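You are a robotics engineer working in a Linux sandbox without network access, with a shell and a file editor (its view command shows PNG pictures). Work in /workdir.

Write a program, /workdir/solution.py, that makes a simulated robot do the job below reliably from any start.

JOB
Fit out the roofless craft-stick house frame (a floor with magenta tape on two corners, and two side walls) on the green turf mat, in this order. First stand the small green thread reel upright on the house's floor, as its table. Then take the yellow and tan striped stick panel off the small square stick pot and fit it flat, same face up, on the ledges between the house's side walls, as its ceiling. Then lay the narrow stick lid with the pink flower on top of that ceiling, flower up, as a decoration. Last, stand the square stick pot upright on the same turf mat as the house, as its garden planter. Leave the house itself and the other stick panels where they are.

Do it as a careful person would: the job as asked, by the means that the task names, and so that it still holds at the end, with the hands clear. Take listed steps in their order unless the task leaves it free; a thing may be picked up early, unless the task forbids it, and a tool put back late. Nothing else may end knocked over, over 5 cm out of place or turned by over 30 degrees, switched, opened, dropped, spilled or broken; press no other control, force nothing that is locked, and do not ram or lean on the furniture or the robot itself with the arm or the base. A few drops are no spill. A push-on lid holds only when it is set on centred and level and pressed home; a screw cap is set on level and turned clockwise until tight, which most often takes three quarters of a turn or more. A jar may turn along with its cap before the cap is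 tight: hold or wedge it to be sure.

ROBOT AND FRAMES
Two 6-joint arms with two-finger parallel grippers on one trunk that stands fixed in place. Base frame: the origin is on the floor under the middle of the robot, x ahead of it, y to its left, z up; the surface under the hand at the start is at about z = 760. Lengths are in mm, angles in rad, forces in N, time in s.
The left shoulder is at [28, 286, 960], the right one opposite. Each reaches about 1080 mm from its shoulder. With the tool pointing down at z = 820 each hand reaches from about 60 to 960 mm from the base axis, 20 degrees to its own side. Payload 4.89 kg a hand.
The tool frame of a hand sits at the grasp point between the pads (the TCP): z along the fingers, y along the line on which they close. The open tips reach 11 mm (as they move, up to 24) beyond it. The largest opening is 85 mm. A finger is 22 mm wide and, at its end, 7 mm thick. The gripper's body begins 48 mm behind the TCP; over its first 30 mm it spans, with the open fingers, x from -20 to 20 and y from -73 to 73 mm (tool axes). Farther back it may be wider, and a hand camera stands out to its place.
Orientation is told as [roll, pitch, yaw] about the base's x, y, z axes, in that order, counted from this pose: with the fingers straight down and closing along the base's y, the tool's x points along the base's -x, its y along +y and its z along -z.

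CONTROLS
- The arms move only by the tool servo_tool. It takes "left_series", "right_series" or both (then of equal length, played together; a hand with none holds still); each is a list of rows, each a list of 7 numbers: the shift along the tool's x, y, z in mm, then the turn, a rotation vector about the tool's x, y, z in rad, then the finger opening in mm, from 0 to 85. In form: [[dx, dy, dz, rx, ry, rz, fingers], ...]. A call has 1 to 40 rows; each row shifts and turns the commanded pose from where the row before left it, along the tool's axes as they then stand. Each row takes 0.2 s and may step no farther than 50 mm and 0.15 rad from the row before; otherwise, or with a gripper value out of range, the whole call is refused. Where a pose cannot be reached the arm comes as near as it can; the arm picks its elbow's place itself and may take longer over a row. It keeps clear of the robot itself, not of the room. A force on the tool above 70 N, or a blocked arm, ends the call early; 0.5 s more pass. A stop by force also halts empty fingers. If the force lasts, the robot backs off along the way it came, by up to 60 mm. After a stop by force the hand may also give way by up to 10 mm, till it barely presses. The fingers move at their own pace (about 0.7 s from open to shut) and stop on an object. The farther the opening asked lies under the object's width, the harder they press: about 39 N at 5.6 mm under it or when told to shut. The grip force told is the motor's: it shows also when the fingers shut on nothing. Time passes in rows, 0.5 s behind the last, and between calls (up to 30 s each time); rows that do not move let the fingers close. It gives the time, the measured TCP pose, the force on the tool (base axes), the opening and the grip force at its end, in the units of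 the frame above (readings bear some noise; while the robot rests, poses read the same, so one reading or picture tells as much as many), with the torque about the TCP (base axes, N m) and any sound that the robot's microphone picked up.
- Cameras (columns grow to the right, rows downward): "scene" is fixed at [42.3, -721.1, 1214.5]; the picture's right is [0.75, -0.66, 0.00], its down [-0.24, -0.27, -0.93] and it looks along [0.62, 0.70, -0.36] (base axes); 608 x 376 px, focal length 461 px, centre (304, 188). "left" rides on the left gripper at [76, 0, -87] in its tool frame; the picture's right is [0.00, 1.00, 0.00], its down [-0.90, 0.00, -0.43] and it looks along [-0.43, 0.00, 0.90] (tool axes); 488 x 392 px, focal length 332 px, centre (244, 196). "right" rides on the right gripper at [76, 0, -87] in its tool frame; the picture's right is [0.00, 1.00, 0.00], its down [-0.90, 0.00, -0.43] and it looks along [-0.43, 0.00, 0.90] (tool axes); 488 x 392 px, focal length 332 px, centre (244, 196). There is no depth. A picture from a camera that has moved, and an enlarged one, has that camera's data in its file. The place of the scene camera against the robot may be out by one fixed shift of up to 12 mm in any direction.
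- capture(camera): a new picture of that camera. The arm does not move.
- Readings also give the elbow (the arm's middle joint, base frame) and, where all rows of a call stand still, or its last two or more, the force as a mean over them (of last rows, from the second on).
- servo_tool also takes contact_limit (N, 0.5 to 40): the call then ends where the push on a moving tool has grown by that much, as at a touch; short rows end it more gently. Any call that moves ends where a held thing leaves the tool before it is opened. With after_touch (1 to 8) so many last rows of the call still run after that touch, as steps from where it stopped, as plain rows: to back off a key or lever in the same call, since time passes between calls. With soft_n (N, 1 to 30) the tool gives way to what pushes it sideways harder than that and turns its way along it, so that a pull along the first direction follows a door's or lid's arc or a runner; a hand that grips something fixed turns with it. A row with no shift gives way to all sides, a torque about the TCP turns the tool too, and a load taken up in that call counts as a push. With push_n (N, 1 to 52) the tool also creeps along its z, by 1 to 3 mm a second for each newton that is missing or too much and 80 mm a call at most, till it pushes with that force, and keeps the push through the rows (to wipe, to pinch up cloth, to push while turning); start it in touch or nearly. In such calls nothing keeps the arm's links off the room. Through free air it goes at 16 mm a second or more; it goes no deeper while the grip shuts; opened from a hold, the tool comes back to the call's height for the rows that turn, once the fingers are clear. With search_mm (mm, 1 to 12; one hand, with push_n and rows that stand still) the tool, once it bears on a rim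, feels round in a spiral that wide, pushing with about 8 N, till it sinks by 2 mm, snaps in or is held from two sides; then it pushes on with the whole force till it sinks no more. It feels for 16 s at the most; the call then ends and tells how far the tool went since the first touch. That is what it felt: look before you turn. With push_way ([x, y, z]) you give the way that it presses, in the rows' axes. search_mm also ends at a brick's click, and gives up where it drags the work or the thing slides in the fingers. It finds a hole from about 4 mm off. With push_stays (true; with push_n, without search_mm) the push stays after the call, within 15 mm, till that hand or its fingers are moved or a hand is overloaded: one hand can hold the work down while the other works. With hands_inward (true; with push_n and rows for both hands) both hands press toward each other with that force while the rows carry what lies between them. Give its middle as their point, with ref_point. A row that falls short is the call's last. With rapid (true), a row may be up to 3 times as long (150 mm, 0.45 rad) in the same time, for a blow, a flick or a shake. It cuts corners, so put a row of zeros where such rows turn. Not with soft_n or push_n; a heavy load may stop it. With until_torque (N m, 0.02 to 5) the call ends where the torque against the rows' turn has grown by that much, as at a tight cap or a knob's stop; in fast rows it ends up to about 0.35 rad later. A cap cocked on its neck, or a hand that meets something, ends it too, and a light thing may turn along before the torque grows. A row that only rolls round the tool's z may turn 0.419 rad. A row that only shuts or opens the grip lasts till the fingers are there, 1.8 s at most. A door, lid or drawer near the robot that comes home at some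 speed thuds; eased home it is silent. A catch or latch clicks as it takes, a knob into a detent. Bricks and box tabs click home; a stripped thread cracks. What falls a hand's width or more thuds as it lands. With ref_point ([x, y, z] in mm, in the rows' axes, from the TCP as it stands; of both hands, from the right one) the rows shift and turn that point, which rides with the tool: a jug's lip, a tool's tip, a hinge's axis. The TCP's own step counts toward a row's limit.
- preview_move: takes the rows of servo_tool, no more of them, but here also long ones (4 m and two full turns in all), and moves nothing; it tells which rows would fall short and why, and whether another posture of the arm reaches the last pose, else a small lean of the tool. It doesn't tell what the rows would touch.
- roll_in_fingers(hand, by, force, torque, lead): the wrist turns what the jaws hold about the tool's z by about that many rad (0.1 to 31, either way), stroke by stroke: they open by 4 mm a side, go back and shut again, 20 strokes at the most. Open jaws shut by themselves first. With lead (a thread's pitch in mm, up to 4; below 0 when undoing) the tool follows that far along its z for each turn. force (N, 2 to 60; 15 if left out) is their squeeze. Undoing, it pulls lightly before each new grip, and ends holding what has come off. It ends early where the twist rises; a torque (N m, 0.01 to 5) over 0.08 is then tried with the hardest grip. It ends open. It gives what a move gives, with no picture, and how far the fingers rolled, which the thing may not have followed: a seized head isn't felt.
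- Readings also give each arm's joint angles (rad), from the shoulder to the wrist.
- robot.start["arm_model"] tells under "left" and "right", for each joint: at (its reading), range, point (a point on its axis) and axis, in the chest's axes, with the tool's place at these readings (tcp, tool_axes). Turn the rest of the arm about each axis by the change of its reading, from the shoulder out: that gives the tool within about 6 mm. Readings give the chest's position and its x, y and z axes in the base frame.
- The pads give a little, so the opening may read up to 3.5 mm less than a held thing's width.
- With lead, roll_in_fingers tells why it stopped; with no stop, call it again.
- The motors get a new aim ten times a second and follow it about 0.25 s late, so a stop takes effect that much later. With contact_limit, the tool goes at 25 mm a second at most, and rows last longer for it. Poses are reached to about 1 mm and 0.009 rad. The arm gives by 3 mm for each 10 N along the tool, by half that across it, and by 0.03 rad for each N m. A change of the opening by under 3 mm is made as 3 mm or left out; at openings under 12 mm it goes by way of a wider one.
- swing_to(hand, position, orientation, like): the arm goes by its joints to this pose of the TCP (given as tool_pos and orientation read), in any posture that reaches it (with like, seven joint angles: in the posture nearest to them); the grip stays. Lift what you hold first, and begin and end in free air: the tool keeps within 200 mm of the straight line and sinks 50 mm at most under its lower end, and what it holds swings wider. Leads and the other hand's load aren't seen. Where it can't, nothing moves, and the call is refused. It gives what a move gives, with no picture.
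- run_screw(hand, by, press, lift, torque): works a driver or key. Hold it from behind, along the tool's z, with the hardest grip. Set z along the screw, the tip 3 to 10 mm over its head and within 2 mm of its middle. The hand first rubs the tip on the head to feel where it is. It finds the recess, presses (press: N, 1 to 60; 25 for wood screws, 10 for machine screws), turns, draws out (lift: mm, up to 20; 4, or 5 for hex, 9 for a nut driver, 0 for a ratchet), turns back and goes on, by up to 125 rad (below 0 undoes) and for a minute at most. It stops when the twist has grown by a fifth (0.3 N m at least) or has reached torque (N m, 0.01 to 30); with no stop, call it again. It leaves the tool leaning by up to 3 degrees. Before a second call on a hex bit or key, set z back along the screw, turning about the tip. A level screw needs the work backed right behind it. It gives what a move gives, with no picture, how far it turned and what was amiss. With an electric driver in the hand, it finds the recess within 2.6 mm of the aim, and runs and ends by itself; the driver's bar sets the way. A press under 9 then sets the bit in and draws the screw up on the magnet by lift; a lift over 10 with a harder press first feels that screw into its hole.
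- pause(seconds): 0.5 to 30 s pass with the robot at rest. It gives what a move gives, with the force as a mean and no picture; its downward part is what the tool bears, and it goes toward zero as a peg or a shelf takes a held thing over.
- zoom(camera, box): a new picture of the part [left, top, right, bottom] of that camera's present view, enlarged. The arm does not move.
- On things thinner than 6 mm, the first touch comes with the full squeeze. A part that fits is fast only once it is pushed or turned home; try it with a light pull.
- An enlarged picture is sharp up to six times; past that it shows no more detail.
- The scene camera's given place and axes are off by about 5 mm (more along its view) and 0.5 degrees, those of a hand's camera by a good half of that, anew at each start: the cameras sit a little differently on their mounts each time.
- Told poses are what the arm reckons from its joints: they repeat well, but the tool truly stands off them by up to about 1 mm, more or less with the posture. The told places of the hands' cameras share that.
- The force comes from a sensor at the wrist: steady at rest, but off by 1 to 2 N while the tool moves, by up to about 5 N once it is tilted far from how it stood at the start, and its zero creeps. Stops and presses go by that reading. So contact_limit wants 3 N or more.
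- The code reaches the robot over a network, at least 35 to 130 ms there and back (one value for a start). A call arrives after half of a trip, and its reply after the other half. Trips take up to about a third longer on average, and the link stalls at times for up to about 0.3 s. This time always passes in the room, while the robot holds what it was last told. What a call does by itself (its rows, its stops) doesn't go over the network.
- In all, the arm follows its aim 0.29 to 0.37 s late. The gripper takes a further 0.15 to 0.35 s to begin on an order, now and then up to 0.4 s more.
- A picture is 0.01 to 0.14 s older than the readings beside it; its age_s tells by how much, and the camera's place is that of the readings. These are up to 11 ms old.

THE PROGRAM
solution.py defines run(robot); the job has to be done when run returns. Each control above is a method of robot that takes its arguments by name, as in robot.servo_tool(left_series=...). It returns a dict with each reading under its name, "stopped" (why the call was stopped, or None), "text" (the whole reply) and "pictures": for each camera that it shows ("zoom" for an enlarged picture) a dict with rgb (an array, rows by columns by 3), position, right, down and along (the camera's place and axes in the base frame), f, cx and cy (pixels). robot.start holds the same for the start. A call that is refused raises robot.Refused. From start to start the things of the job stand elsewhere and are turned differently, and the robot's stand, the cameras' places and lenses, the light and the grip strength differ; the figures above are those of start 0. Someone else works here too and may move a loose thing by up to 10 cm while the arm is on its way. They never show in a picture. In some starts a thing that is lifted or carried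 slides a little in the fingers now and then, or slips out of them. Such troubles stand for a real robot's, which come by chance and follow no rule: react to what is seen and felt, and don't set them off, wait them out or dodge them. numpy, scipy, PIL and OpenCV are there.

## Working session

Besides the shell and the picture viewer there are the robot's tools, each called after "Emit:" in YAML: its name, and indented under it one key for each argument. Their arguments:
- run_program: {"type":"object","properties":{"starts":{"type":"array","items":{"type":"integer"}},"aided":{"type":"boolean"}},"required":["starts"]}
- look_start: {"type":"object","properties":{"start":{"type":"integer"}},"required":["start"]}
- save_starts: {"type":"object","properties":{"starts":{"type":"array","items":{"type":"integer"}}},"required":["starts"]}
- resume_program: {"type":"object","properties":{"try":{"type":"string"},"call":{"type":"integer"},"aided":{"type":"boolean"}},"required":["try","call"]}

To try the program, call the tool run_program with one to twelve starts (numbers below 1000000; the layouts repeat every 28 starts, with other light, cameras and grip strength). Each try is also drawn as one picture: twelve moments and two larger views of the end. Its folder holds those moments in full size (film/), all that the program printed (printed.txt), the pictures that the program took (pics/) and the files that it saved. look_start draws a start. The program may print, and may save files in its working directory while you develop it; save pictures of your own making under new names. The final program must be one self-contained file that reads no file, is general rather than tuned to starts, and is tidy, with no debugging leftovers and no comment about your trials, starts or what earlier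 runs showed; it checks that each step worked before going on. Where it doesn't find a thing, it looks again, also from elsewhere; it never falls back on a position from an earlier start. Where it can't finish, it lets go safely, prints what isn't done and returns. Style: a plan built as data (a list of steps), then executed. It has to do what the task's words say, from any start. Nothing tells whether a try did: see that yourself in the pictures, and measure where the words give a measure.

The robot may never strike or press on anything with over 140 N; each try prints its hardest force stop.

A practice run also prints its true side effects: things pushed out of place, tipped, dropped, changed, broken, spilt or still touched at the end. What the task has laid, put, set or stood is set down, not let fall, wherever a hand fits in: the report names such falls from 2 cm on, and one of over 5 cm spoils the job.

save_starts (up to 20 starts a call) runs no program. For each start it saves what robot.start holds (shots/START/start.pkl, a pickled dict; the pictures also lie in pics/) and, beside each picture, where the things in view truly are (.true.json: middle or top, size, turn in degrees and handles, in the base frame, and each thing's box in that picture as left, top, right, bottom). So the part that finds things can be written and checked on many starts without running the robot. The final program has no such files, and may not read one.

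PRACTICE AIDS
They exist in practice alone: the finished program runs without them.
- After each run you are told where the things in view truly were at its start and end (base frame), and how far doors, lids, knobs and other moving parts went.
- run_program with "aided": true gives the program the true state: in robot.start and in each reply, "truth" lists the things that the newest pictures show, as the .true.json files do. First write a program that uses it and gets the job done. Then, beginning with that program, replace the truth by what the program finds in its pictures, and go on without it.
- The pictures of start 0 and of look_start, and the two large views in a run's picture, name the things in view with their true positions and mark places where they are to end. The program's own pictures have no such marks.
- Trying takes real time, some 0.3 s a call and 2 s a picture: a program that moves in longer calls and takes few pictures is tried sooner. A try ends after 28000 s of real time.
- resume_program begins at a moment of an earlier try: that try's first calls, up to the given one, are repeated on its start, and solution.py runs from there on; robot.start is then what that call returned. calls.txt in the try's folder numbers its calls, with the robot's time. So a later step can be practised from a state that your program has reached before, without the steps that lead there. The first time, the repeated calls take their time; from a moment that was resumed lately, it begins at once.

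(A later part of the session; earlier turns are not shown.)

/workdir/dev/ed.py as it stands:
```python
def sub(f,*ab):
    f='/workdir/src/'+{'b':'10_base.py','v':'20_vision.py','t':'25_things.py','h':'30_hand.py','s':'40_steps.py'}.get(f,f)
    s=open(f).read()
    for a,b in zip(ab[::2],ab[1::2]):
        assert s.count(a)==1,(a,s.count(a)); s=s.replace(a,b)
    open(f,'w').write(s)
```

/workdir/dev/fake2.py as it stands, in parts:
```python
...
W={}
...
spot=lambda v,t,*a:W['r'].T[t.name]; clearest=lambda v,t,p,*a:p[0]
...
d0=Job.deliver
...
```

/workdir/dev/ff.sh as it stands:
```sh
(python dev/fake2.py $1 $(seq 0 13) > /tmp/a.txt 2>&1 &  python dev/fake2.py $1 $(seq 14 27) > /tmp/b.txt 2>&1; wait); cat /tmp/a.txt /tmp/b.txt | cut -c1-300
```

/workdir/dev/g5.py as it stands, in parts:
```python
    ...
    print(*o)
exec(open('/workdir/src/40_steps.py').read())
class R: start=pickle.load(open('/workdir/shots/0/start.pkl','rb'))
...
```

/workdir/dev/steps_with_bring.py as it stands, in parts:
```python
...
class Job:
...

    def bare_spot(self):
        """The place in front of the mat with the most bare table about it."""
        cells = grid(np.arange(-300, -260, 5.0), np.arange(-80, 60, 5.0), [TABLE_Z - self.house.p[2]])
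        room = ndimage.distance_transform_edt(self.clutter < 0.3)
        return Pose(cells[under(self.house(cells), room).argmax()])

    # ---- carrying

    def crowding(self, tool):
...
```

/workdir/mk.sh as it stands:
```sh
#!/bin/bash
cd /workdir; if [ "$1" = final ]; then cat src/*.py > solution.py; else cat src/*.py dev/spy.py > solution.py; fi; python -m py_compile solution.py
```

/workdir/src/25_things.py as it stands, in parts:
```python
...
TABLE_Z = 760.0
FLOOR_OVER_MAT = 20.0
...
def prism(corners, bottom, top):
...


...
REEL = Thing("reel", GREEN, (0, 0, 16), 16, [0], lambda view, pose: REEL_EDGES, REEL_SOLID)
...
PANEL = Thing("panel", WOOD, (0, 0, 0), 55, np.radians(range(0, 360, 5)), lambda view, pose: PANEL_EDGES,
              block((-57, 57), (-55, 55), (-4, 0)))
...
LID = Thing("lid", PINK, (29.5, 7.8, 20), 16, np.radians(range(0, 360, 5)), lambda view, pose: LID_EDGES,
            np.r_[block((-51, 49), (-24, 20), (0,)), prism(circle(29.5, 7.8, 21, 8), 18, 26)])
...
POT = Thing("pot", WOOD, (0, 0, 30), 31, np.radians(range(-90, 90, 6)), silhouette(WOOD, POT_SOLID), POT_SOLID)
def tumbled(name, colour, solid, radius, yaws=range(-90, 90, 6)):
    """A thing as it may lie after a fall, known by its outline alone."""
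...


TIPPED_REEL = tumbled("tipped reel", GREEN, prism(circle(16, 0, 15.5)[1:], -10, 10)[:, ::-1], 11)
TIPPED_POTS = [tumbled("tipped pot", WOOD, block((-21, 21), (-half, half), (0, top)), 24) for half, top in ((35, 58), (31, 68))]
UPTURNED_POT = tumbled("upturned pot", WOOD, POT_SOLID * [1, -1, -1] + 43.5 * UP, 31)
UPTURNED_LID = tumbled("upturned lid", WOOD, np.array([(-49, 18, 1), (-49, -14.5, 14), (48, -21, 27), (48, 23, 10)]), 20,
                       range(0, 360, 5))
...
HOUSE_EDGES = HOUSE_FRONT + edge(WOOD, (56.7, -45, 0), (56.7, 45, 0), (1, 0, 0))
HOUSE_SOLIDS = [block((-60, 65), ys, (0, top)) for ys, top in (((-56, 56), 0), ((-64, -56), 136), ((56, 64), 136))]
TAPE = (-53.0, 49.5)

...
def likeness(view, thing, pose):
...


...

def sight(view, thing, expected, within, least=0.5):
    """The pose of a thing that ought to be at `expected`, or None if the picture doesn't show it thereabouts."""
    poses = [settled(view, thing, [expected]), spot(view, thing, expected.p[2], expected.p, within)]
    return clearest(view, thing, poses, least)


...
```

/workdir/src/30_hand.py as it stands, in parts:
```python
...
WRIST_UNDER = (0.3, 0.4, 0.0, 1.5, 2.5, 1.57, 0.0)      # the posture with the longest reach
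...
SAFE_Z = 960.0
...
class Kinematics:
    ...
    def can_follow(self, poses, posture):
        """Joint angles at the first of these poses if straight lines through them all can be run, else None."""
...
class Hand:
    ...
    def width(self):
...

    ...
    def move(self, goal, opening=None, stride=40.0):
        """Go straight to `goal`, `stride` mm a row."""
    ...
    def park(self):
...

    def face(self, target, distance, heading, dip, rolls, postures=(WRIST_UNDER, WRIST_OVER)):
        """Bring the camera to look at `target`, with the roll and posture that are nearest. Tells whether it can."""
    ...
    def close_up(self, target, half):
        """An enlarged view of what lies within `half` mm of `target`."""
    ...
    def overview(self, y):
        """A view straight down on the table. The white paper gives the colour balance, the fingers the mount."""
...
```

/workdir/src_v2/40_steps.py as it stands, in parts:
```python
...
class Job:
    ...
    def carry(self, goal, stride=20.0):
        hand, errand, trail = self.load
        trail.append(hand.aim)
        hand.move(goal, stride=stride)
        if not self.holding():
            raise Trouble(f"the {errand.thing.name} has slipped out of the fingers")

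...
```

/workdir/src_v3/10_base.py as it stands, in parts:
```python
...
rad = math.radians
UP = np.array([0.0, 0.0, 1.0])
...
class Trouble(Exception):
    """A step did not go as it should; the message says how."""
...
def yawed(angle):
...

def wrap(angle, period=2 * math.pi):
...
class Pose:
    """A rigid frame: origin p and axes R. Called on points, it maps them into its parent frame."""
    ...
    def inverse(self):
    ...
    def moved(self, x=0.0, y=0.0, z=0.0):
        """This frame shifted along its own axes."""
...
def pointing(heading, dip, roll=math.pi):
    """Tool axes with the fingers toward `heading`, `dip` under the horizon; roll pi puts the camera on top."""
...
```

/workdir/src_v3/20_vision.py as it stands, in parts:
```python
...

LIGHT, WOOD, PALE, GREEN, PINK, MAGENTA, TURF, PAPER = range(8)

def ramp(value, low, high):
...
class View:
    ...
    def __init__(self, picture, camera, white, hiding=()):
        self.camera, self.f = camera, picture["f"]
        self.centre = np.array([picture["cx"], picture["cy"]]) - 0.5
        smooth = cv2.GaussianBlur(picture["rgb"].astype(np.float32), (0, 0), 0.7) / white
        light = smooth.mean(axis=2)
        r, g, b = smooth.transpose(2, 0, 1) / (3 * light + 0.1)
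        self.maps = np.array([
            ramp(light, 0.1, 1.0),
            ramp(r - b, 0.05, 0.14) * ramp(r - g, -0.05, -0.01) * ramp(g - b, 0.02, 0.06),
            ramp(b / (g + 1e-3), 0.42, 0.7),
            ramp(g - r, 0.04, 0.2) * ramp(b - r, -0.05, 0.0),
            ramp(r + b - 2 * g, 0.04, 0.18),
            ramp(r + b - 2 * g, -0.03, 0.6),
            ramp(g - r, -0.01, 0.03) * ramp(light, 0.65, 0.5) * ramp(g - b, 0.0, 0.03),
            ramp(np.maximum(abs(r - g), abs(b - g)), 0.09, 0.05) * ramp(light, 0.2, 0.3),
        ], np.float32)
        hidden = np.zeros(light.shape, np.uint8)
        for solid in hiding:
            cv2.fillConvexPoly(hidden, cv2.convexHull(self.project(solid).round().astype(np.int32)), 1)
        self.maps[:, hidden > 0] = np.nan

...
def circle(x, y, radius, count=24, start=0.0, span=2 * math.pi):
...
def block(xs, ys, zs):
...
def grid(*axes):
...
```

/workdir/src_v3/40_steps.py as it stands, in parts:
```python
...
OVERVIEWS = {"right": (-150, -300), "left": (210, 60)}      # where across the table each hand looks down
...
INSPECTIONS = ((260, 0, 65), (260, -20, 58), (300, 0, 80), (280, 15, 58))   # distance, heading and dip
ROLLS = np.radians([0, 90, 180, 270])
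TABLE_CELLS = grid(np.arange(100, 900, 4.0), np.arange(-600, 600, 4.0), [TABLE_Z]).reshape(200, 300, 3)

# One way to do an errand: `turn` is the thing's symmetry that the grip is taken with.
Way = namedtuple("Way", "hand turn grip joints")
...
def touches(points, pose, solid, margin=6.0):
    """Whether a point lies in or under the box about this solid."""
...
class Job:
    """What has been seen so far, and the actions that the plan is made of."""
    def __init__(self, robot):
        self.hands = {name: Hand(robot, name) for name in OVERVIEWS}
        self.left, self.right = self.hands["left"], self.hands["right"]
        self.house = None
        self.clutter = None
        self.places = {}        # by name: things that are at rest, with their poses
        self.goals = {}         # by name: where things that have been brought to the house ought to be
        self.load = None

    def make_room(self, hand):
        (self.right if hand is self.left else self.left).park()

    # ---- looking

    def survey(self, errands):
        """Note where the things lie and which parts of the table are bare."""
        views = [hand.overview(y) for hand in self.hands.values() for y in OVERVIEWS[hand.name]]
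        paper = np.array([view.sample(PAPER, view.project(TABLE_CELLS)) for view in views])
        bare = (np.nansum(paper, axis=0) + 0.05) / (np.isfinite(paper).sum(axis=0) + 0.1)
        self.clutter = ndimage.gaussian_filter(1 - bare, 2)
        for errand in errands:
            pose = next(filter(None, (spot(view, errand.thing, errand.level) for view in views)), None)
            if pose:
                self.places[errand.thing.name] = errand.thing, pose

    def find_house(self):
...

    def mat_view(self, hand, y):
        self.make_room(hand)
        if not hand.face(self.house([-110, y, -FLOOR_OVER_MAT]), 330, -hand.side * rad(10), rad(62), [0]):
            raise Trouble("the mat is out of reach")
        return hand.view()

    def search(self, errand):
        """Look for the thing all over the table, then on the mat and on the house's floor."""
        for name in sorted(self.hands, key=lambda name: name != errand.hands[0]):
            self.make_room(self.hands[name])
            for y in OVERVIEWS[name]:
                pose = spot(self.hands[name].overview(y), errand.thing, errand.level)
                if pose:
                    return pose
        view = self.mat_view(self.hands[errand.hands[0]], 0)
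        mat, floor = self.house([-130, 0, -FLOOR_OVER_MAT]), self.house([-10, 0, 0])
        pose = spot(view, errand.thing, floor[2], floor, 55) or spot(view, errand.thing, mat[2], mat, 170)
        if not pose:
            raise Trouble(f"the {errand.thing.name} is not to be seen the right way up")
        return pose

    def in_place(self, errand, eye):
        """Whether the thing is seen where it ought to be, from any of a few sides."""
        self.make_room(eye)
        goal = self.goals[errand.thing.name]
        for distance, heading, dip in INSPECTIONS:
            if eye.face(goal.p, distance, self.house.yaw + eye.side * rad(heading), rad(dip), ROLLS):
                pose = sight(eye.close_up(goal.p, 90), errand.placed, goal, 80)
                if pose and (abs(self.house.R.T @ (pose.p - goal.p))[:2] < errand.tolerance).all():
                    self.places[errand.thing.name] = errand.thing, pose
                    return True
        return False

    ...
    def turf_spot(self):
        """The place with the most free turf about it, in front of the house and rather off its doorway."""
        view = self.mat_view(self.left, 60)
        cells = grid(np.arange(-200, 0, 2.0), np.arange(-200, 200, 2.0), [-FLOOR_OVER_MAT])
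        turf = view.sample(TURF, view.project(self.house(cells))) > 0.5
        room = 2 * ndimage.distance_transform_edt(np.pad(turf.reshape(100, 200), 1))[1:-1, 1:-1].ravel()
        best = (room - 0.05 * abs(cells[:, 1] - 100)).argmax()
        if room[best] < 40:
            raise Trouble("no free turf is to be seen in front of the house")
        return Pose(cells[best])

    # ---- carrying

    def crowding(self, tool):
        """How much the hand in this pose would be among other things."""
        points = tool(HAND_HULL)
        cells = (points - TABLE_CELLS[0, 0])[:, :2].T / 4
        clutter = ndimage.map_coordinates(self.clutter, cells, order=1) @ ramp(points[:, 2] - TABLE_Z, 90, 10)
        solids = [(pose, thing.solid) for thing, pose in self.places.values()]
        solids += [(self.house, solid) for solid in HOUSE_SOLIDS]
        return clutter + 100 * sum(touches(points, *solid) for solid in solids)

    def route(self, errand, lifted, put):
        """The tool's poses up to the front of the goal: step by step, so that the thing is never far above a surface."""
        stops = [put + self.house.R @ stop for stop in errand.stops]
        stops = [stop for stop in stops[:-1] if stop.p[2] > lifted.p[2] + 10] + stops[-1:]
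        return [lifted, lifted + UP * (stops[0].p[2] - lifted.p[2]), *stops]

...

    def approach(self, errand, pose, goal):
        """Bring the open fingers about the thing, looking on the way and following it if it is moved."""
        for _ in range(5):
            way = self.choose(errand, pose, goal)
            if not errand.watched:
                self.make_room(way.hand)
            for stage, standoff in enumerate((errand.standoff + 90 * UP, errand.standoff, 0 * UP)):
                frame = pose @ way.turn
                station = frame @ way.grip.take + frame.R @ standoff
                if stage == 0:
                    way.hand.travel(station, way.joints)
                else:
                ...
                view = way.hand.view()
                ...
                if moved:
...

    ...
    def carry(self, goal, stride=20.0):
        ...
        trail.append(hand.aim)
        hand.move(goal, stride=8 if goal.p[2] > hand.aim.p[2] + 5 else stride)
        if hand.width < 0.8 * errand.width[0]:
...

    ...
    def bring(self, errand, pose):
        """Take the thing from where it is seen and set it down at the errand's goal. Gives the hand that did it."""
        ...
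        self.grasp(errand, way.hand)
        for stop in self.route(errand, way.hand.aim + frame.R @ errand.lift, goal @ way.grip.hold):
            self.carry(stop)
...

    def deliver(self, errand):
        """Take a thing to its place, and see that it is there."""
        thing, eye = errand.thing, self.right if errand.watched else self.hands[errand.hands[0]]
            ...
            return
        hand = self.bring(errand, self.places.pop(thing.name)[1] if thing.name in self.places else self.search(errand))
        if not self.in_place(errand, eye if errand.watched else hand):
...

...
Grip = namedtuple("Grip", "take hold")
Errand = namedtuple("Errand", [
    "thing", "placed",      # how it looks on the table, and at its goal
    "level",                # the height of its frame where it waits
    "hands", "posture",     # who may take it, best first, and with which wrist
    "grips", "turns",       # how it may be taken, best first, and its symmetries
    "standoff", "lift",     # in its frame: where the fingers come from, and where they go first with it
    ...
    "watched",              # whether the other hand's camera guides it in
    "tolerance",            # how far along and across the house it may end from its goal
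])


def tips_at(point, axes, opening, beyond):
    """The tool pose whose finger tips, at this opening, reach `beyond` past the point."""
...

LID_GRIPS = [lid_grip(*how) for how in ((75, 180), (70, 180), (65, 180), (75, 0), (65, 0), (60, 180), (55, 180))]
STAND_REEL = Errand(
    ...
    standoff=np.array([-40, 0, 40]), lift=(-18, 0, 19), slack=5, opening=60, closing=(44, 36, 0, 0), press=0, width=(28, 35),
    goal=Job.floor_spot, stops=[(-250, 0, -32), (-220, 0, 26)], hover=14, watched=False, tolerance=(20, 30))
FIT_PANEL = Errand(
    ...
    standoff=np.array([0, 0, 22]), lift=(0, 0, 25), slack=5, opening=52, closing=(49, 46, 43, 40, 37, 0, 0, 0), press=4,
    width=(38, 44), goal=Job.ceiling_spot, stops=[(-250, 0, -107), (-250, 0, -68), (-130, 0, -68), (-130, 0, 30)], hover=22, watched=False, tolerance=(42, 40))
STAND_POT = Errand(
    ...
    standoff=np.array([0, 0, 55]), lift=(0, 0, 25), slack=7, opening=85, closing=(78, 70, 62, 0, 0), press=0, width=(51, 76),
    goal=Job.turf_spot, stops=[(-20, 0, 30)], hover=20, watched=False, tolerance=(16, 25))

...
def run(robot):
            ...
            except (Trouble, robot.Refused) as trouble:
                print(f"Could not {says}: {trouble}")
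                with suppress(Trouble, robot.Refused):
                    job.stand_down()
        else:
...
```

View /workdir/view/a.png

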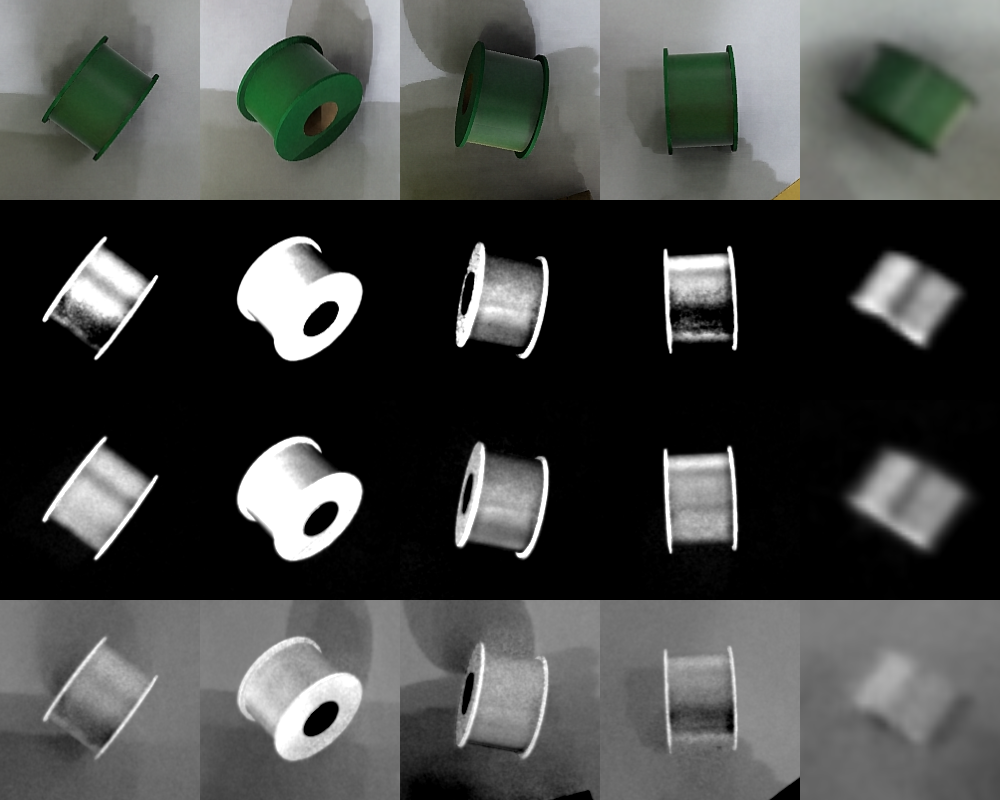

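```bash
cd /workdir && cat > /tmp/e.py <<'E'
exec(open('/workdir/dev/ed.py').read())
sub('v','LIGHT, WOOD, PALE, GREEN, PINK, MAGENTA, TURF, PAPER = range(8)','LIGHT, WOOD, PALE, GREEN, THREAD, PINK, MAGENTA, TURF, PAPER = range(9)',
'''            ramp(r + b - 2 * g, 0.04, 0.18),
''','''            ramp(g - r, 0.03, 0.13),
            ramp(r + b - 2 * g, 0.04, 0.18),
''')
sub('t','''tumbled("tipped reel", GREEN, prism(circle(16, 0, 15.5)[1:], -10, 10)[:, ::-1], 11)
TIPPED_POTS = [tumbled("tipped pot", WOOD, block((-21, 21), (-half, half), (0, top)), 24) for half, top in ((35, 58), (31, 68))]
''','''tumbled("tipped reel", THREAD, prism(circle(16, 0, 15)[1:], -10, 10)[:, ::-1], 11)
TIPPED_POT = tumbled("tipped pot", WOOD, block((-21, 21), (-32, 32), (0, 61)), 26)
''',
'''def sight(view, thing''','''def best_match(things, sights):
    """Which of these things shows best in any of the (view, level, near, within), and at which pose; else None."""
    found = [(likeness(view, thing, pose), thing, pose) for view, *where in sights for thing in things
             for pose in [spot(view, thing, *where)] if pose]
    return max(found, key=lambda match: match[0])[1:] if found else None


def sight(view, thing''',
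'''HOUSE_SOLIDS = [block((-60, 65), ys, (0, top)) for ys, top in (((-56, 56), 0), ((-64, -56), 136), ((56, 64), 136))]
''','''HOUSE_SOLIDS = [block((-60, 65), (-56, 56), (0,)), block((-60, 65), (-64, -56), (136,)), block((-60, 65), (56, 64), (136,)),
                block((-160, 120), (-200, 170), (-FLOOR_OVER_MAT - 8,))]      # floor, walls, and the stand of the mat
''')
sub('s','''        self.load = None

    def make_room''','''        self.load = None
        self.choice = None      # the way of taking a thing that was chosen last
        self.failed = []        # the choices that ended in trouble

    def make_room''',
'''    def survey(self, errands):
        """Note where the things lie and which parts of the table are bare."""
        views = [hand.overview(y) for hand in self.hands.values() for y in OVERVIEWS[hand.name]]
''','''    def scan_table(self):
        """Views of the whole table. Notes which parts of it are bare."""
        views = [hand.overview(y) for hand in self.hands.values() for y in OVERVIEWS[hand.name]]
''',
'''        for errand in errands:
            pose = next(filter(None, (spot(view, errand.thing, errand.level) for view in views)), None)
            if pose:
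                self.places[errand.thing.name] = errand.thing, pose
''','''        return views

    def survey(self, errands):
        views = self.scan_table()
        for errand in errands:
            match = best_match([errand.thing], [(view, errand.level) for view in views])
            if match:
                self.places[errand.thing.name] = match
''')
s=open('/workdir/src/40_steps.py').read()
a=s.index('    def search(self'); b=s.index('    def in_place(')
s=s[:a]+'''    def search(self, errand):
        """Look for the thing on the table, the mat and the house's floor. Gives how it lies there, and its pose."""
        shapes = [errand.thing] + [steps[0].thing for steps in errand.rescues]
        self.left.park()
        sights = [(view, errand.level) for view in self.scan_table()]
        view, mat, floor = self.mat_view(0), self.house([-130, 0, -FLOOR_OVER_MAT]), self.house([-10, 0, 0])
        match = best_match(shapes, sights + [(view, mat[2], mat, 170), (view, floor[2], floor, 55)])
        if match:
            place = match[1].p
            eye = self.left if place[1] > 0 else self.right
            self.make_room(eye)
            if eye.face(place, 240, 0, rad(70), ROLLS, [WRIST_UNDER]):
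                match = best_match(shapes, [(eye.close_up(place + 20 * UP, 85), place[2], place, 60)])
        if not match:
            raise Trouble(f"the {errand.thing.name} is not to be seen")
        return match

'''+s[b:]
a=s.index('    def route(self'); b=s.index('    def approach(')
s=s[:a]+'''    def route(self, errand, frame, take, put):
        """The tool's poses up to the front of the goal: in steps, so that the thing is never far above a surface."""
        lifted = take + frame.R @ errand.lift
        stops = errand.stops if frame.p[2] < errand.level + 10 else errand.stops[-1:]
        stops = [put + self.house.R @ stop for stop in stops]
        rise = stops[0].p[2] - lifted.p[2]
        return [lifted, lifted + UP * rise if rise > 0 else stops[0] + UP * -rise, *stops]

    def choose(self, errand, pose, goal):
        """The least crowded and least twisted way to take the thing with which the arm also gets to the goal."""
        ways = []
        for (i, name), (k, grip), angle in itertools.product(enumerate(errand.hands), enumerate(errand.grips), errand.turns):
            hand, frame, choice = self.hands[name], pose @ Pose(R=yawed(angle)), (errand.thing.name, name, k, angle)
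            take = frame @ grip.take
            twist = abs(wrap(math.atan2(take.R[1, 2], take.R[0, 2]) + 0.3 * hand.side))
            cost = self.crowding(take) + 2 * twist + 20 * i + 2 * k + 10 * self.failed.count(choice)
            ways.append((cost, choice, Way(hand, Pose(R=yawed(angle)), grip, None)))
        for _, self.choice, way in sorted(ways):
            frame = pose @ way.turn
            take, put = frame @ way.grip.take, goal @ way.grip.hold
            before = take + frame.R @ errand.standoff
            poses = [before + UP * (SAFE_Z - before.p[2]), before, take, *self.route(errand, frame, take, put), put]
            joints = way.hand.arm.can_follow(poses, errand.posture)
            if joints is not None:
                return way._replace(joints=joints)
        raise Trouble(f"no arm can take the {errand.thing.name} where it lies and bring it to its place")

'''+s[b:]
open('/workdir/src/40_steps.py','w').write(s)
sub('s','''    def mat_view(self, hand, y):
        self.make_room(hand)
        if not hand.face(self.house([-110, y, -FLOOR_OVER_MAT]), 330, -hand.side * rad(10), rad(62), [0]):
            raise Trouble("the mat is out of reach")
        return hand.view()
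''','''    def mat_view(self, y):
        self.make_room(self.left)
        if not self.left.face(self.house([-110, y, -FLOOR_OVER_MAT]), 330, rad(-10), rad(62), [0]):
            raise Trouble("the mat is out of reach")
        return self.left.view()
''','self.mat_view(self.left, 60)','self.mat_view(60)',
'''    # ---- carrying
''','''    def bare_spot(self):
        """A place on the table with room for the hand to either side, where a thing can be pitched over."""
        spots = [Pose(place, yawed(PITCH_HEADING)) for place in grid(range(440, 601, 20), range(-200, 101, 25), [TABLE_Z])]
        tools = [Pose([0, 0, 20], pointing(heading, rad(dip))) for heading, dip in ((0, 22), (0, 90), (math.pi, 27))]
        return self.house.inverse() @ min(spots, key=lambda spot: sum(self.crowding(spot @ tool) for tool in tools))

    # ---- carrying
''',
'''ROLLS = np.radians([0, 90, 180, 270])
''','''ROLLS = np.radians([0, 90, 180, 270])
PITCH_HEADING = rad(-65)        # across the right arm, so that its wrist can pitch the tool from flat to flat
''',
'hand.move(goal, stride=8 if goal.p[2] > hand.aim.p[2] + 5 else stride)','hand.move(goal, stride=stride)',
'self.route(errand, way.hand.aim + frame.R @ errand.lift, goal @ way.grip.hold)','self.route(errand, frame, way.hand.aim, goal @ way.grip.hold)',
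'''    def deliver(self, errand):
''','''    def locate(self, errand):
        """Where the thing lies the right way up. One that has tumbled is turned back first."""
        if errand.thing.name in self.places:
            return self.places.pop(errand.thing.name)[1]
        for _ in range(4):
            thing, pose = self.search(errand)
            if thing is errand.thing:
                return pose
            for step in next(steps for steps in errand.rescues if steps[0].thing is thing):
                self.bring(step, pose)
                pose = self.goals[step.thing.name]
        raise Trouble(f"the {errand.thing.name} does not come to lie the right way up")

    def deliver(self, errand):
''',
'self.bring(errand, self.places.pop(thing.name)[1] if thing.name in self.places else self.search(errand))','self.bring(errand, self.locate(errand))',
'''    "tolerance",            # how far along and across the house it may end from its goal
])''','''    "tolerance",            # how far along and across the house it may end from its goal
    "rescues",              # for each way in which it may tumble, the errands that turn it back up
], defaults=(False, None, ()))''',
'''LID_GRIPS = [lid''','''def rescue(thing, points, dips, opening, width, press=0):
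    """Two errands: fetch a tumbled thing to a bare spot from above, then pitch it over there, from dip to dip."""
    headings = (0, 180) if press else (0, 180, 90, 270)
    tops = [tips_at(point, pointing(rad(heading), math.pi / 2), width[1], 0) for point in points for heading in headings]
    fetch = Errand(
        thing, thing, TABLE_Z, ("right", "left"), WRIST_UNDER, [Grip(top, top) for top in tops], (0,),
        standoff=np.array([0, 0, 45]), lift=(0, 0, 25), slack=6, opening=opening, closing=(*range(opening, width[0], -4), 0, 0),
        press=press, width=width, goal=Job.bare_spot, stops=[(0, 0, 62)], hover=12)
    take = tips_at(points[0], pointing(0, rad(dips[0])), width[1], 0).moved(x=11)
    axes = pointing(math.pi, rad(dips[1]), 0)
    pitched = take.inverse()(thing.solid) @ axes.T
    hold = Pose([*-pitched.mean(axis=0)[:2], -pitched[:, 2].min()], axes)
    return fetch, fetch._replace(hands=("right",), grips=[Grip(take, hold)], stops=[(0, 0, 35)], hover=18)


TIPPED_POT_RESCUE = rescue(TIPPED_POT, [(0, 0, 24)], (48, 48), 85, (38, 78))
POT_RESCUES = [TIPPED_POT_RESCUE, rescue(UPTURNED_POT, [(0, 0, 12)], (48, 48), 85, (51, 78)) + TIPPED_POT_RESCUE[1:]]
REEL_RESCUES = [rescue(TIPPED_REEL, [(0, 0, 4)], (48, 52), 55, (17, 35))]
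LID_RESCUES = [rescue(UPTURNED_LID, [(-30, 2, 5), (-5, 2, 5)], (22, 27), 58, (25, 48), press=4)]

LID_GRIPS = [lid''',
'hover=14, watched=False, tolerance=(20, 30))','hover=14, tolerance=(20, 30), rescues=REEL_RESCUES)',
'hover=22, watched=False, tolerance=(42, 40))','hover=22, tolerance=(42, 40), rescues=LID_RESCUES)',
'stops=[(-20, 0, 30)], hover=20, watched=False, tolerance=(16, 25))','stops=[(-125, 0, -52), (-125, 0, 20), (-20, 0, 20)], hover=18, tolerance=(16, 25), rescues=POT_RESCUES)',
'''                print(f"Could not {says}: {trouble}")
''','''                print(f"Could not {says}: {trouble}")
                job.failed.append(job.choice)
''')
E
python /tmp/e.py; ./mk.sh; cat dev/fake2.py
```

```text
"""offline stand-in: true perception, my kinematics, box clearances.  fake2.py seed N..."""
import glob,pickle,sys,json,io,contextlib,traceback
for f in sorted(glob.glob('/workdir/src/*.py')): exec(open(f).read())
np.set_printoptions(precision=0,suppress=True,linewidth=200)
W={}
class Fake:
    class Refused(Exception): pass
    def __init__(s,n,seed):
        s.start=pickle.load(open(f'/workdir/shots/{n}/start.pkl','rb')); s.r=dict(s.start); s.rng=np.random.default_rng(seed*100+n); s.seed=seed
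        t={o['name']:o for o in json.load(open(f'/workdir/shots/{n}/pics/000_scene.true.json'))['things']}
        m=np.array(t['green turf mat']['centre'])-[828,-37,833]; s.m=m; s.H=Pose(m+[845,-12,857],yawed(rad(4.5)))
        P=lambda k:Pose(t[k]['centre'],yawed(rad(t[k]['yaw'])))
        s.T={'reel':Pose(P('green thread reel').p-[0,0,10]),'lid':P('flower lid')@Pose([0,3.1,-13],yawed(rad(-6.3))),'panel':Pose(m+[552,130,809]),'pot':Pose(m+[551,133,760])}
        s.box={'pen':(Pose(m+[709,292,760],yawed(rad(-24))),(-42,-55,0),(42,55,84)),'cap':(Pose(m+[550,-130,760]),(-18,-18,0),(18,18,12)),
          'mat':(Pose(m+[828,-37,760]),(-142,-300,0),(142,194,77)),'table':(Pose(m+[310,0,0]),(0,-900,0),(900,900,758)),'roll':(Pose(m+[835,-153,837]),(-42,-42,0),(42,42,55)),
          'wallL':(s.H,(-60,56,-20),(62,63,75)),'wallR':(s.H,(-60,-63,-20),(62,-56,75)),'gabL':(s.H,(-60,57,75),(62,63,136)),'gabR':(s.H,(-60,-63,75),(62,-57,136)),'floor':(s.H,(-57,-57,-20),(57,57,0)),'basket':(Pose(m+[840,295,760]),(-110,-110,0),(110,110,120)),'back':(Pose(m+[915,0,760]),(0,-400,0),(200,400,260))}
        s.K={h:Kinematics(s.start,h) for h in('left','right')}; s.held=None; s.near={}; s.notes=[]; s.moved=set(); s.cur=None; s.rows=0
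    def pose(s,h): return Pose(s.r[h+'_tool_pos'],Rotation.from_euler('xyz',s.r[h+'_orientation']).as_matrix()@TOOL_DOWN)
    def hull(s,h):
        w=s.r[h+'_width']/2; tip=tip_reach(2*w)
        return s.pose(h)(np.r_[block((-11,11),(-w-7,-w,w,w+7),(tip,tip-12,tip-25)),block((-14,14),(-w-22,w+22),(-20,)),block((-20,20),np.linspace(-1,1,7)*(45+28*w/42.5),(-48,-63,-78)),HAND_HULL[HAND_HULL[:,2]<=-75][18:]])
    def set(s,h,P,q):
        s.r=dict(s.r); s.r[h+'_tool_pos']=list(P.p); s.r[h+'_orientation']=list(Rotation.from_matrix(P.R@TOOL_DOWN).as_euler('xyz')); s.r[h+'_joint angles']=list(q); s.rows+=1
        if s.held and s.held[0]==h: s.T[s.held[1]]=P@s.held[2]
        pts=s.hull(h); B=dict(s.box)
        for th in(REEL,LID,PANEL,POT):
            if th.name!=s.cur and not(th is POT and s.cur=='panel' and 0): B[th.name]=(s.T[th.name],th.solid.min(0),th.solid.max(0))
        for k,(F,lo,hi) in B.items():
            l=F.inverse()(pts); d=np.maximum(l-hi,lo-l); d=np.where((d>0).any(1),np.linalg.norm(np.maximum(d,0),axis=1),d.max(1)).min()
            if d<s.near.get((k,s.cur),(99,))[0]: s.near[k,s.cur]=(d,h,P.p)
        if s.held and s.held[0]==h and s.cur!='panel':
            th={t.name:t for t in(REEL,LID,POT)}[s.cur]; c=s.T[s.cur](th.solid); lp=np.r_[c,((c[:,None]+c[None])/2).reshape(-1,3)]
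            if c[:,2].min()>772:
              for k,(F,lo,hi) in B.items():
                if (k,s.cur) in(('floor','reel'),('panel','lid'),('table','reel'),('table','lid'),('table','pot')) or (k=='mat' and s.cur=='pot' and s.H.inverse()(c)[:,0].min()>-160): continue
                l=F.inverse()(lp); d=np.maximum(l-hi,lo-l); d=np.where((d>0).any(1),np.linalg.norm(np.maximum(d,0),axis=1),d.max(1)).min()
                if d<s.near.get(('L'+k,s.cur),(99,))[0]: s.near['L'+k,s.cur]=(d,h,P.p)
        def chain(h):
            t,p,_=s.K[h].forward(s.r[h+'_joint angles']); c=np.r_[p[2:],[t.p]]; return np.concatenate([np.linspace(a,b,6) for a,b in zip(c,c[1:])]+[[t([76,0,-87])]])
        d=np.linalg.norm(chain('left')[:,None]-chain('right')[None],axis=2).min()-120
        if d<s.near.get(('arms',s.cur),(99,))[0]: s.near['arms',s.cur]=(d,h,P.p)
    def servo_tool(s,left_series=None,right_series=None,**k):
        h='left' if left_series else 'right'; rows=left_series or right_series
        if 'contact_limit' in k: rows=rows[:-5]
        for r in rows:
            assert np.linalg.norm(r[:3])<=50 and (np.linalg.norm(r[3:6])<=.15 or (np.linalg.norm(r[:5])<1e-6 and abs(r[5])<.419)),r
            P=s.pose(h)@Pose(r[:3],turn(r[3:6])); q=s.K[h].solve(P,s.r[h+'_joint angles'])
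            if q is None: s.notes.append(f'tight {h} {P.p}'); q=s.r[h+'_joint angles']
            w={'reel':31,'panel':2,'lid':40.8,'pot':56}.get(s.cur,0)
            if r[6]<w and not s.held:
                e={'reel':STAND_REEL,'panel':FIT_PANEL}.get(s.cur)
                s.held=(h,s.cur,P.inverse()@s.T[s.cur] if s.cur!='panel' else FIT_PANEL.grips[0].hold.inverse())
            if s.held and s.held[0]==h and r[6]>w and not(s.cur=='lid' and 0): s.held=None
            s.r[h+'_width']=max(r[6],w) if s.held and s.held[0]==h else r[6]; s.set(h,P,q)
        return {**s.r,'stopped':'touch' if 'contact_limit' in k else None}
    def swing_to(s,hand,position,orientation,like):
        P=Pose(position,Rotation.from_euler('xyz',orientation).as_matrix()@TOOL_DOWN); q=s.K[hand].solve(P,like,True); assert q is not None
        if abs(abs(P.p[1])-540)>1: s.notes.append(f'swing {hand} {s.pose(hand).p}->{P.p}')
        s.set(hand,P,q); return {**s.r,'stopped':None}
    def capture(s,camera): return s.start
    def zoom(s,camera,box): return {'pictures':{'zoom':None}}
    def pause(s,seconds): return s.r
class View:
    def __init__(s,pic,camera,*a): s.camera=camera
    def project(s,p): return p
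    def sample(s,c,p):
        R=W['r']
        if c==TURF: l=R.H.inverse()(p); return ((l[:,0]<-50)&(p[:,0]>R.m[0]+686)&(abs(l[:,1])<150))*1.
        B=[R.box[k] for k in('pen','cap','mat')]+[(R.T[t.name],t.solid.min(0),t.solid.max(0)) for t in(REEL,LID,PANEL)]; o=np.ones(p.shape[:-1])
        for F,lo,hi in B: l=F.inverse()(p)[...,:2]; o[((l>np.array(lo)[:2])&(l<np.array(hi)[:2])).all(-1)]=0
        return o
mount_from_fingers=lambda *a:(0,None); spot_house=lambda v:W['r'].H; refine=lambda v,e,p,**k:p; agreement=lambda *a:1
spot=lambda v,t,*a:W['r'].T[t.name]; clearest=lambda v,t,p,*a:p[0]
def sight(v,t,e,*a,**k):
    R=W['r']; p=R.T[t.name]
    if R.seed and t.name not in R.moved and t.name!='panel' and v.camera.p[2]<960 and p.p[2]<765:
        R.moved.add(t.name)
        for _ in range(50):
            a=R.rng.uniform(0,7); q=p+R.rng.uniform(50,100)*np.array([math.cos(a),math.sin(a),0]); pts=np.r_[q(t.solid),[q.p]]; pts[:,2]=761
            if q.p[0]>R.m[0]+330 and not any(touches(pts,F,np.array([lo,hi],float),15) for F,lo,hi in [R.box[k] for k in('pen','cap','mat')]+[(R.T[o.name],o.solid.min(0),o.solid.max(0)) for o in(LID,PANEL) if o.name!=t.name and R.T[o.name].p[2]<820]): R.T[t.name]=p=q; break
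    return p.level() if t is not REEL else Pose(p.p)
d0=Job.deliver
def deliver(s,e): W['r'].cur=e.thing.name; d0(s,e)
PLAN=[(x[0],deliver,*x[2:]) if x[1] is d0 else x for x in PLAN]
c0=Job.choose
def choose(s,e,p,g):
    w=c0(s,e,p,g); W['r'].notes.append(f"{e.thing.name[:2]}:{w.hand.name[0]}{round(math.degrees((p@w.turn).yaw))}"+(f"/{[i for i,x in enumerate(e.grips) if x is w.grip][0]}" if e.thing is LID else '')); return w
Job.choose=choose
if __name__=='__main__':
  for n in map(int,sys.argv[2:]):
    b=io.StringIO(); W['r']=R=Fake(n,int(sys.argv[1]))
    try:
        with contextlib.redirect_stdout(b): run(R)
    except Exception: traceback.print_exc()
    lim=lambda k,c:{'table':-4,'arms':15,'floor':-2,'mat':8,'gabL':2,'gabR':2}.get(k,-3 if (k,c)==('panel','lid') else 8)
    print(n,R.rows,*R.notes[:12],[l[10:] for l in dict.fromkeys(b.getvalue().split('\n')) if l[:3] in('Cou','Not')] or '',*[f'| {k}/{c} {d:.0f} {p}' for (k,c),(d,h,p) in R.near.items() if d<lim(k,c)],flush=True)
```

```bash
cd /workdir && cat > /tmp/e.py <<'E'
exec(open('/workdir/dev/ed.py').read())
sub('../dev/fake2.py',
"s.cur=None; s.rows=0","s.cur=None; s.rows=0; s.shape={t.name:t for t in(REEL,LID,POT,PANEL)}",
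"th={t.name:t for t in(REEL,LID,POT)}[s.cur]; c=","th=s.shape[s.cur]; c=",
"spot=lambda v,t,*a:W['r'].T[t.name];","base=lambda t:t.name.split()[-1]\nbest_match=lambda ts,sights:(W['r'].shape[base(ts[0])],W['r'].T[base(ts[0])])\n",
" clearest=lambda","clearest=lambda",
"    R=W['r']; p=R.T[t.name]\n    if R.seed and","    R=W['r']; p=R.T[base(t)]\n    if 0<R.seed<100 and",
"def deliver(s,e): W['r'].cur=e.thing.name; d0(s,e)\n",'''def deliver(s,e):
    R=W['r']; n=R.cur=e.thing.name
    if R.seed>=100 and e.rescues and n not in R.moved:
        R.moved.add(n); s.places.pop(n,None); t=R.shape[n]=e.rescues[R.rng.integers(len(e.rescues))][0].thing
        while 1:
            a=R.rng.random(); on=R.rng.random()<.2
            q=Pose(R.H([R.rng.uniform(-130,-100),R.rng.uniform(-40,90),-20]) if on else R.T[n].p*a+(1-a)*R.H([-190,0,-97])+[*R.rng.normal(0,30,2),0],yawed(R.rng.uniform(-3.14,3.14))); pts=np.r_[q(t.solid),[q.p]]; pts[:,2]=q.p[2]+1
            if not any(touches(pts,F,np.array([lo,hi],float),0) for F,lo,hi in [R.box[k] for k in('pen','cap','mat','floor')]+[(R.T[o.name],o.solid.min(0),o.solid.max(0)) for o in(LID,PANEL,POT) if o.name!=n and R.T[o.name].p[2]<820]): R.T[n]=q; R.notes.append(f'<{t.name} {R.H.inverse()(q.p)}>'); break
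    d0(s,e)
b0=Job.bring
def bring(s,e,p):
    h=b0(s,e,p); R=W['r']
    if ' ' in e.thing.name:
        g=s.goals[e.thing.name]; n=base(e.thing); R.T[n]=g
        if len(e.hands)==1:
            R.shape[n]={'tipped reel':REEL,'tipped pot':POT,'upturned lid':LID,'upturned pot':TIPPED_POT}[e.thing.name]; R.notes.append(f'@{g.p[:2]}')
            if n=='pot' and R.shape[n] is POT: R.T[n]=g@Pose(R=yawed(0))
    return h
Job.bring=bring
''',"*R.notes[:12]","*R.notes[:22]",
"{'reel':31,'panel':2,'lid':40.8,'pot':56}","{'reel':31,'panel':2,'lid':40.8,'pot':58}")
E
python /tmp/e.py; time bash dev/ff.sh 0
```

```text
0 540 re:l-20 pa:l0 swing left [ 500.  540. 1080.]->[454. 130. 960.] li:r125/0 po:l7 
1 562 re:l-20 pa:l0 li:r21/0 po:l7 
2 593 re:l-20 pa:l0 li:r-166/2 po:l7 
3 546 re:l-50 pa:l0 li:r-136/0 po:l7 
4 636 re:l10 ['fit the panel on the ledges: no arm can take the panel where it lies and bring it to its place', 'fit the panel on the ledges; lay the lid on the ceiling; stand the pot on the turf mat']
5 595 re:l-20 pa:l0 li:r86/2 po:l7 
6 533 re:l-70 pa:l0 swing left [ 500.  540. 1080.]->[454. 180. 960.] li:r-50/0 po:l7 
7 575 re:l0 pa:l0 li:r22/0 po:l7 
8 550 re:l-20 pa:l0 swing left [ 500.  540. 1080.]->[454. 180. 960.] li:r31/0 po:l7 
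9 556 re:l-40 pa:l0 li:r137/0 po:l7 
10 590 re:l-20 pa:l0 li:r-119/2 po:l7 
11 589 re:l-20 pa:l0 li:r165/2 po:l7 
12 589 re:r30 pa:l0 li:r42/1 po:l7  | cap/reel 6 [ 650. -192.  783.]
13 571 re:l-10 pa:l0 li:r38/0 po:l7 
14 557 re:l-40 pa:l0 li:r-168/0 po:l7 
15 529 re:l-20 pa:l0 swing left [ 500.  540. 1080.]->[454. 180. 960.] li:r-78/0 po:l7 
16 561 re:l-10 pa:l0 li:r81/0 po:l7 
17 553 re:l-20 pa:l0 li:r-49/5 po:l7 
18 548 re:l-20 pa:l0 li:r-99/0 po:l7 
19 554 re:l-10 pa:l0 li:r-47/0 po:l7 
20 554 re:l-20 pa:l0 li:r118/0 po:l7 
21 543 re:l0 pa:l0 li:r-54/0 po:l7 
22 556 re:l-20 pa:l0 li:r91/0 po:l7 
23 573 re:r0 pa:l0 li:r129/1 po:l7 
24 557 re:l-70 pa:l0 li:r174/0 po:l7 
25 636 re:l-60 ['fit the panel on the ledges: no arm can take the panel where it lies and bring it to its place', 'fit the panel on the ledges; lay the lid on the ceiling; stand the pot on the turf mat']
26 552 re:l-20 pa:l0 li:r-128/0 po:l7 
27 555 re:l-30 pa:l0 li:r138/0 po:l7 
real	0m24.544s
user	0m47.526s
sys	0m0.199s
```

```bash
cd /workdir && sed -i 's/cut -c1-300/cut -c1-420/' dev/ff.sh && python dev/fake2.py 100 0 1 2 3 4 5 6 7 2>&1 | cut -c1-520
```

```text
0 1628 <tipped reel [-324.  -27.  -97.]> ti:r-119 ti:r-65 @[ 460. -175.] re:l-45 re:l-55 pa:l0 swing left [ 500.  540. 1080.]->[454. 130. 960.] <upturned lid [-408. -149.  -97.]> up:r-100 up:r-65 @[440. 100.] li:r-65/0 <tipped pot [-247.  127.  -97.]> ti:r49 ti:r-65 @[ 440. -200.] po:l-58 ["stand the reel on the house's floor: the left arm has no straight way to its next pose"] | table/reel -4 [ 465. -185.  779.] | lid/reel 6 [ 446. -177.  783.]
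1 950 <tipped reel [-231.   16.  -97.]> ti:r-71 ti:r-65 @[440. -50.] re:l-35 swing left [ 500.  540. 1080.]->[396. -19. 960.] re:l5 swing left [ 500.  540. 1080.]->[386. -55. 960.] re:l-45 swing left [ 500.  540. 1080.]->[402. -12. 960.] re:l15 swing left [ 500.  540. 1080.]->[388. -64. 960.] re:l-55 re:l-65 ["stand the reel on the house's floor: the left arm has no straight way to its next pose", "stand the reel on the house's floor; fit the panel on the ledges; lay the lid on the ceiling; stand the pot on the tur
2 1944 <tipped reel [-374.  175.  -97.]> ti:r68 ti:r-65 @[ 440. -100.] re:l-5 swing left [ 500.  540. 1080.]->[386. -95. 960.] re:l-35 swing left [ 500.  540. 1080.]->[396. -69. 960.] re:l5 swing left [ 500.  540. 1080.]->[ 386. -105.  960.] re:l-45 swing left [ 500.  540. 1080.]->[402. -62. 960.] pa:l0 <upturned lid [-309. -266.  -97.]> up:r7 up:r-65 @[ 440. -200.] li:r-65/2 <upturned pot [-210.  104.  -97.]> up:r-64 up:r-65 @[ 440. -200.] ["stand the reel on the house's floor: the left arm has no straight way to 
3 965 <tipped reel [-220. -131.  -97.]> ti:r23 ti:r-65 @[440. -50.] re:l-35 swing left [ 500.  540. 1080.]->[396. -19. 960.] re:l5 swing left [ 500.  540. 1080.]->[386. -55. 960.] re:l-45 swing left [ 500.  540. 1080.]->[402. -12. 960.] re:l15 swing left [ 500.  540. 1080.]->[388. -64. 960.] re:l-55 re:l-65 ["stand the reel on the house's floor: the left arm has no straight way to its next pose", "stand the reel on the house's floor; fit the panel on the ledges; lay the lid on the ceiling; stand the pot on the turf
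4 1356 <tipped reel [-262.  -14.  -97.]> ti:r106 ti:r-65 @[460. -75.] re:l-25 swing left [ 500.  540. 1080.]->[411. -52. 960.] re:l-5 swing left [ 500.  540. 1080.]->[406. -70. 960.] re:l-35 swing left [ 500.  540. 1080.]->[416. -44. 960.] re:l5 swing left [ 500.  540. 1080.]->[406. -80. 960.] re:l-45 swing left [ 500.  540. 1080.]->[422. -37. 960.] ["stand the reel on the house's floor: the left arm has no straight way to its next pose", 'fit the panel on the ledges: no arm can take the panel where it lies and bri
5 979 <tipped reel [-200.   19.  -97.]> ti:r6 ti:r-65 @[440. -25.] re:l-35 swing left [ 500.  540. 1080.]->[396.   6. 960.] re:l-45 swing left [ 500.  540. 1080.]->[402.  13. 960.] re:l15 swing left [ 500.  540. 1080.]->[388. -39. 960.] re:l-55 re:l25 swing left [ 500.  540. 1080.]->[391. -48. 960.] re:l-65 ["stand the reel on the house's floor: the left arm has no straight way to its next pose", "stand the reel on the house's floor; fit the panel on the ledges; lay the lid on the ceiling; stand the pot on the turf
6 898 <tipped reel [-221.  -28.  -97.]> ti:r-17 ti:r-65 @[ 440. -200.] re:l-15 swing left [ 500.  540. 1080.]->[ 388. -186.  960.] re:l-25 swing left [ 500.  540. 1080.]->[ 391. -177.  960.] re:l-5 swing left [ 500.  540. 1080.]->[ 386. -195.  960.] re:l-35 swing left [ 500.  540. 1080.]->[ 396. -169.  960.] re:l5 swing left [ 500.  540. 1080.]->[ 386. -205.  960.] re:l-45 swing left [ 500.  540. 1080.]->[ 402. -162.  960.] ["stand the reel on the house's floor: the left arm has no straight way to its next pose", "
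7 970 <tipped reel [-118.   63.  -20.]> ti:l-25 ti:r-65 @[440.  -0.] re:l-25 swing left [ 500.  540. 1080.]->[391.  23. 960.] re:l-35 swing left [ 500.  540. 1080.]->[396.  31. 960.] re:l-45 swing left [ 500.  540. 1080.]->[402.  38. 960.] re:l15 swing left [ 500.  540. 1080.]->[388. -14. 960.] re:l-55 re:l25 swing left [ 500.  540. 1080.]->[391. -23. 960.] ["stand the reel on the house's floor: the left arm has no straight way to its next pose", "stand the reel on the house's floor; fit the panel on the ledges; la
```

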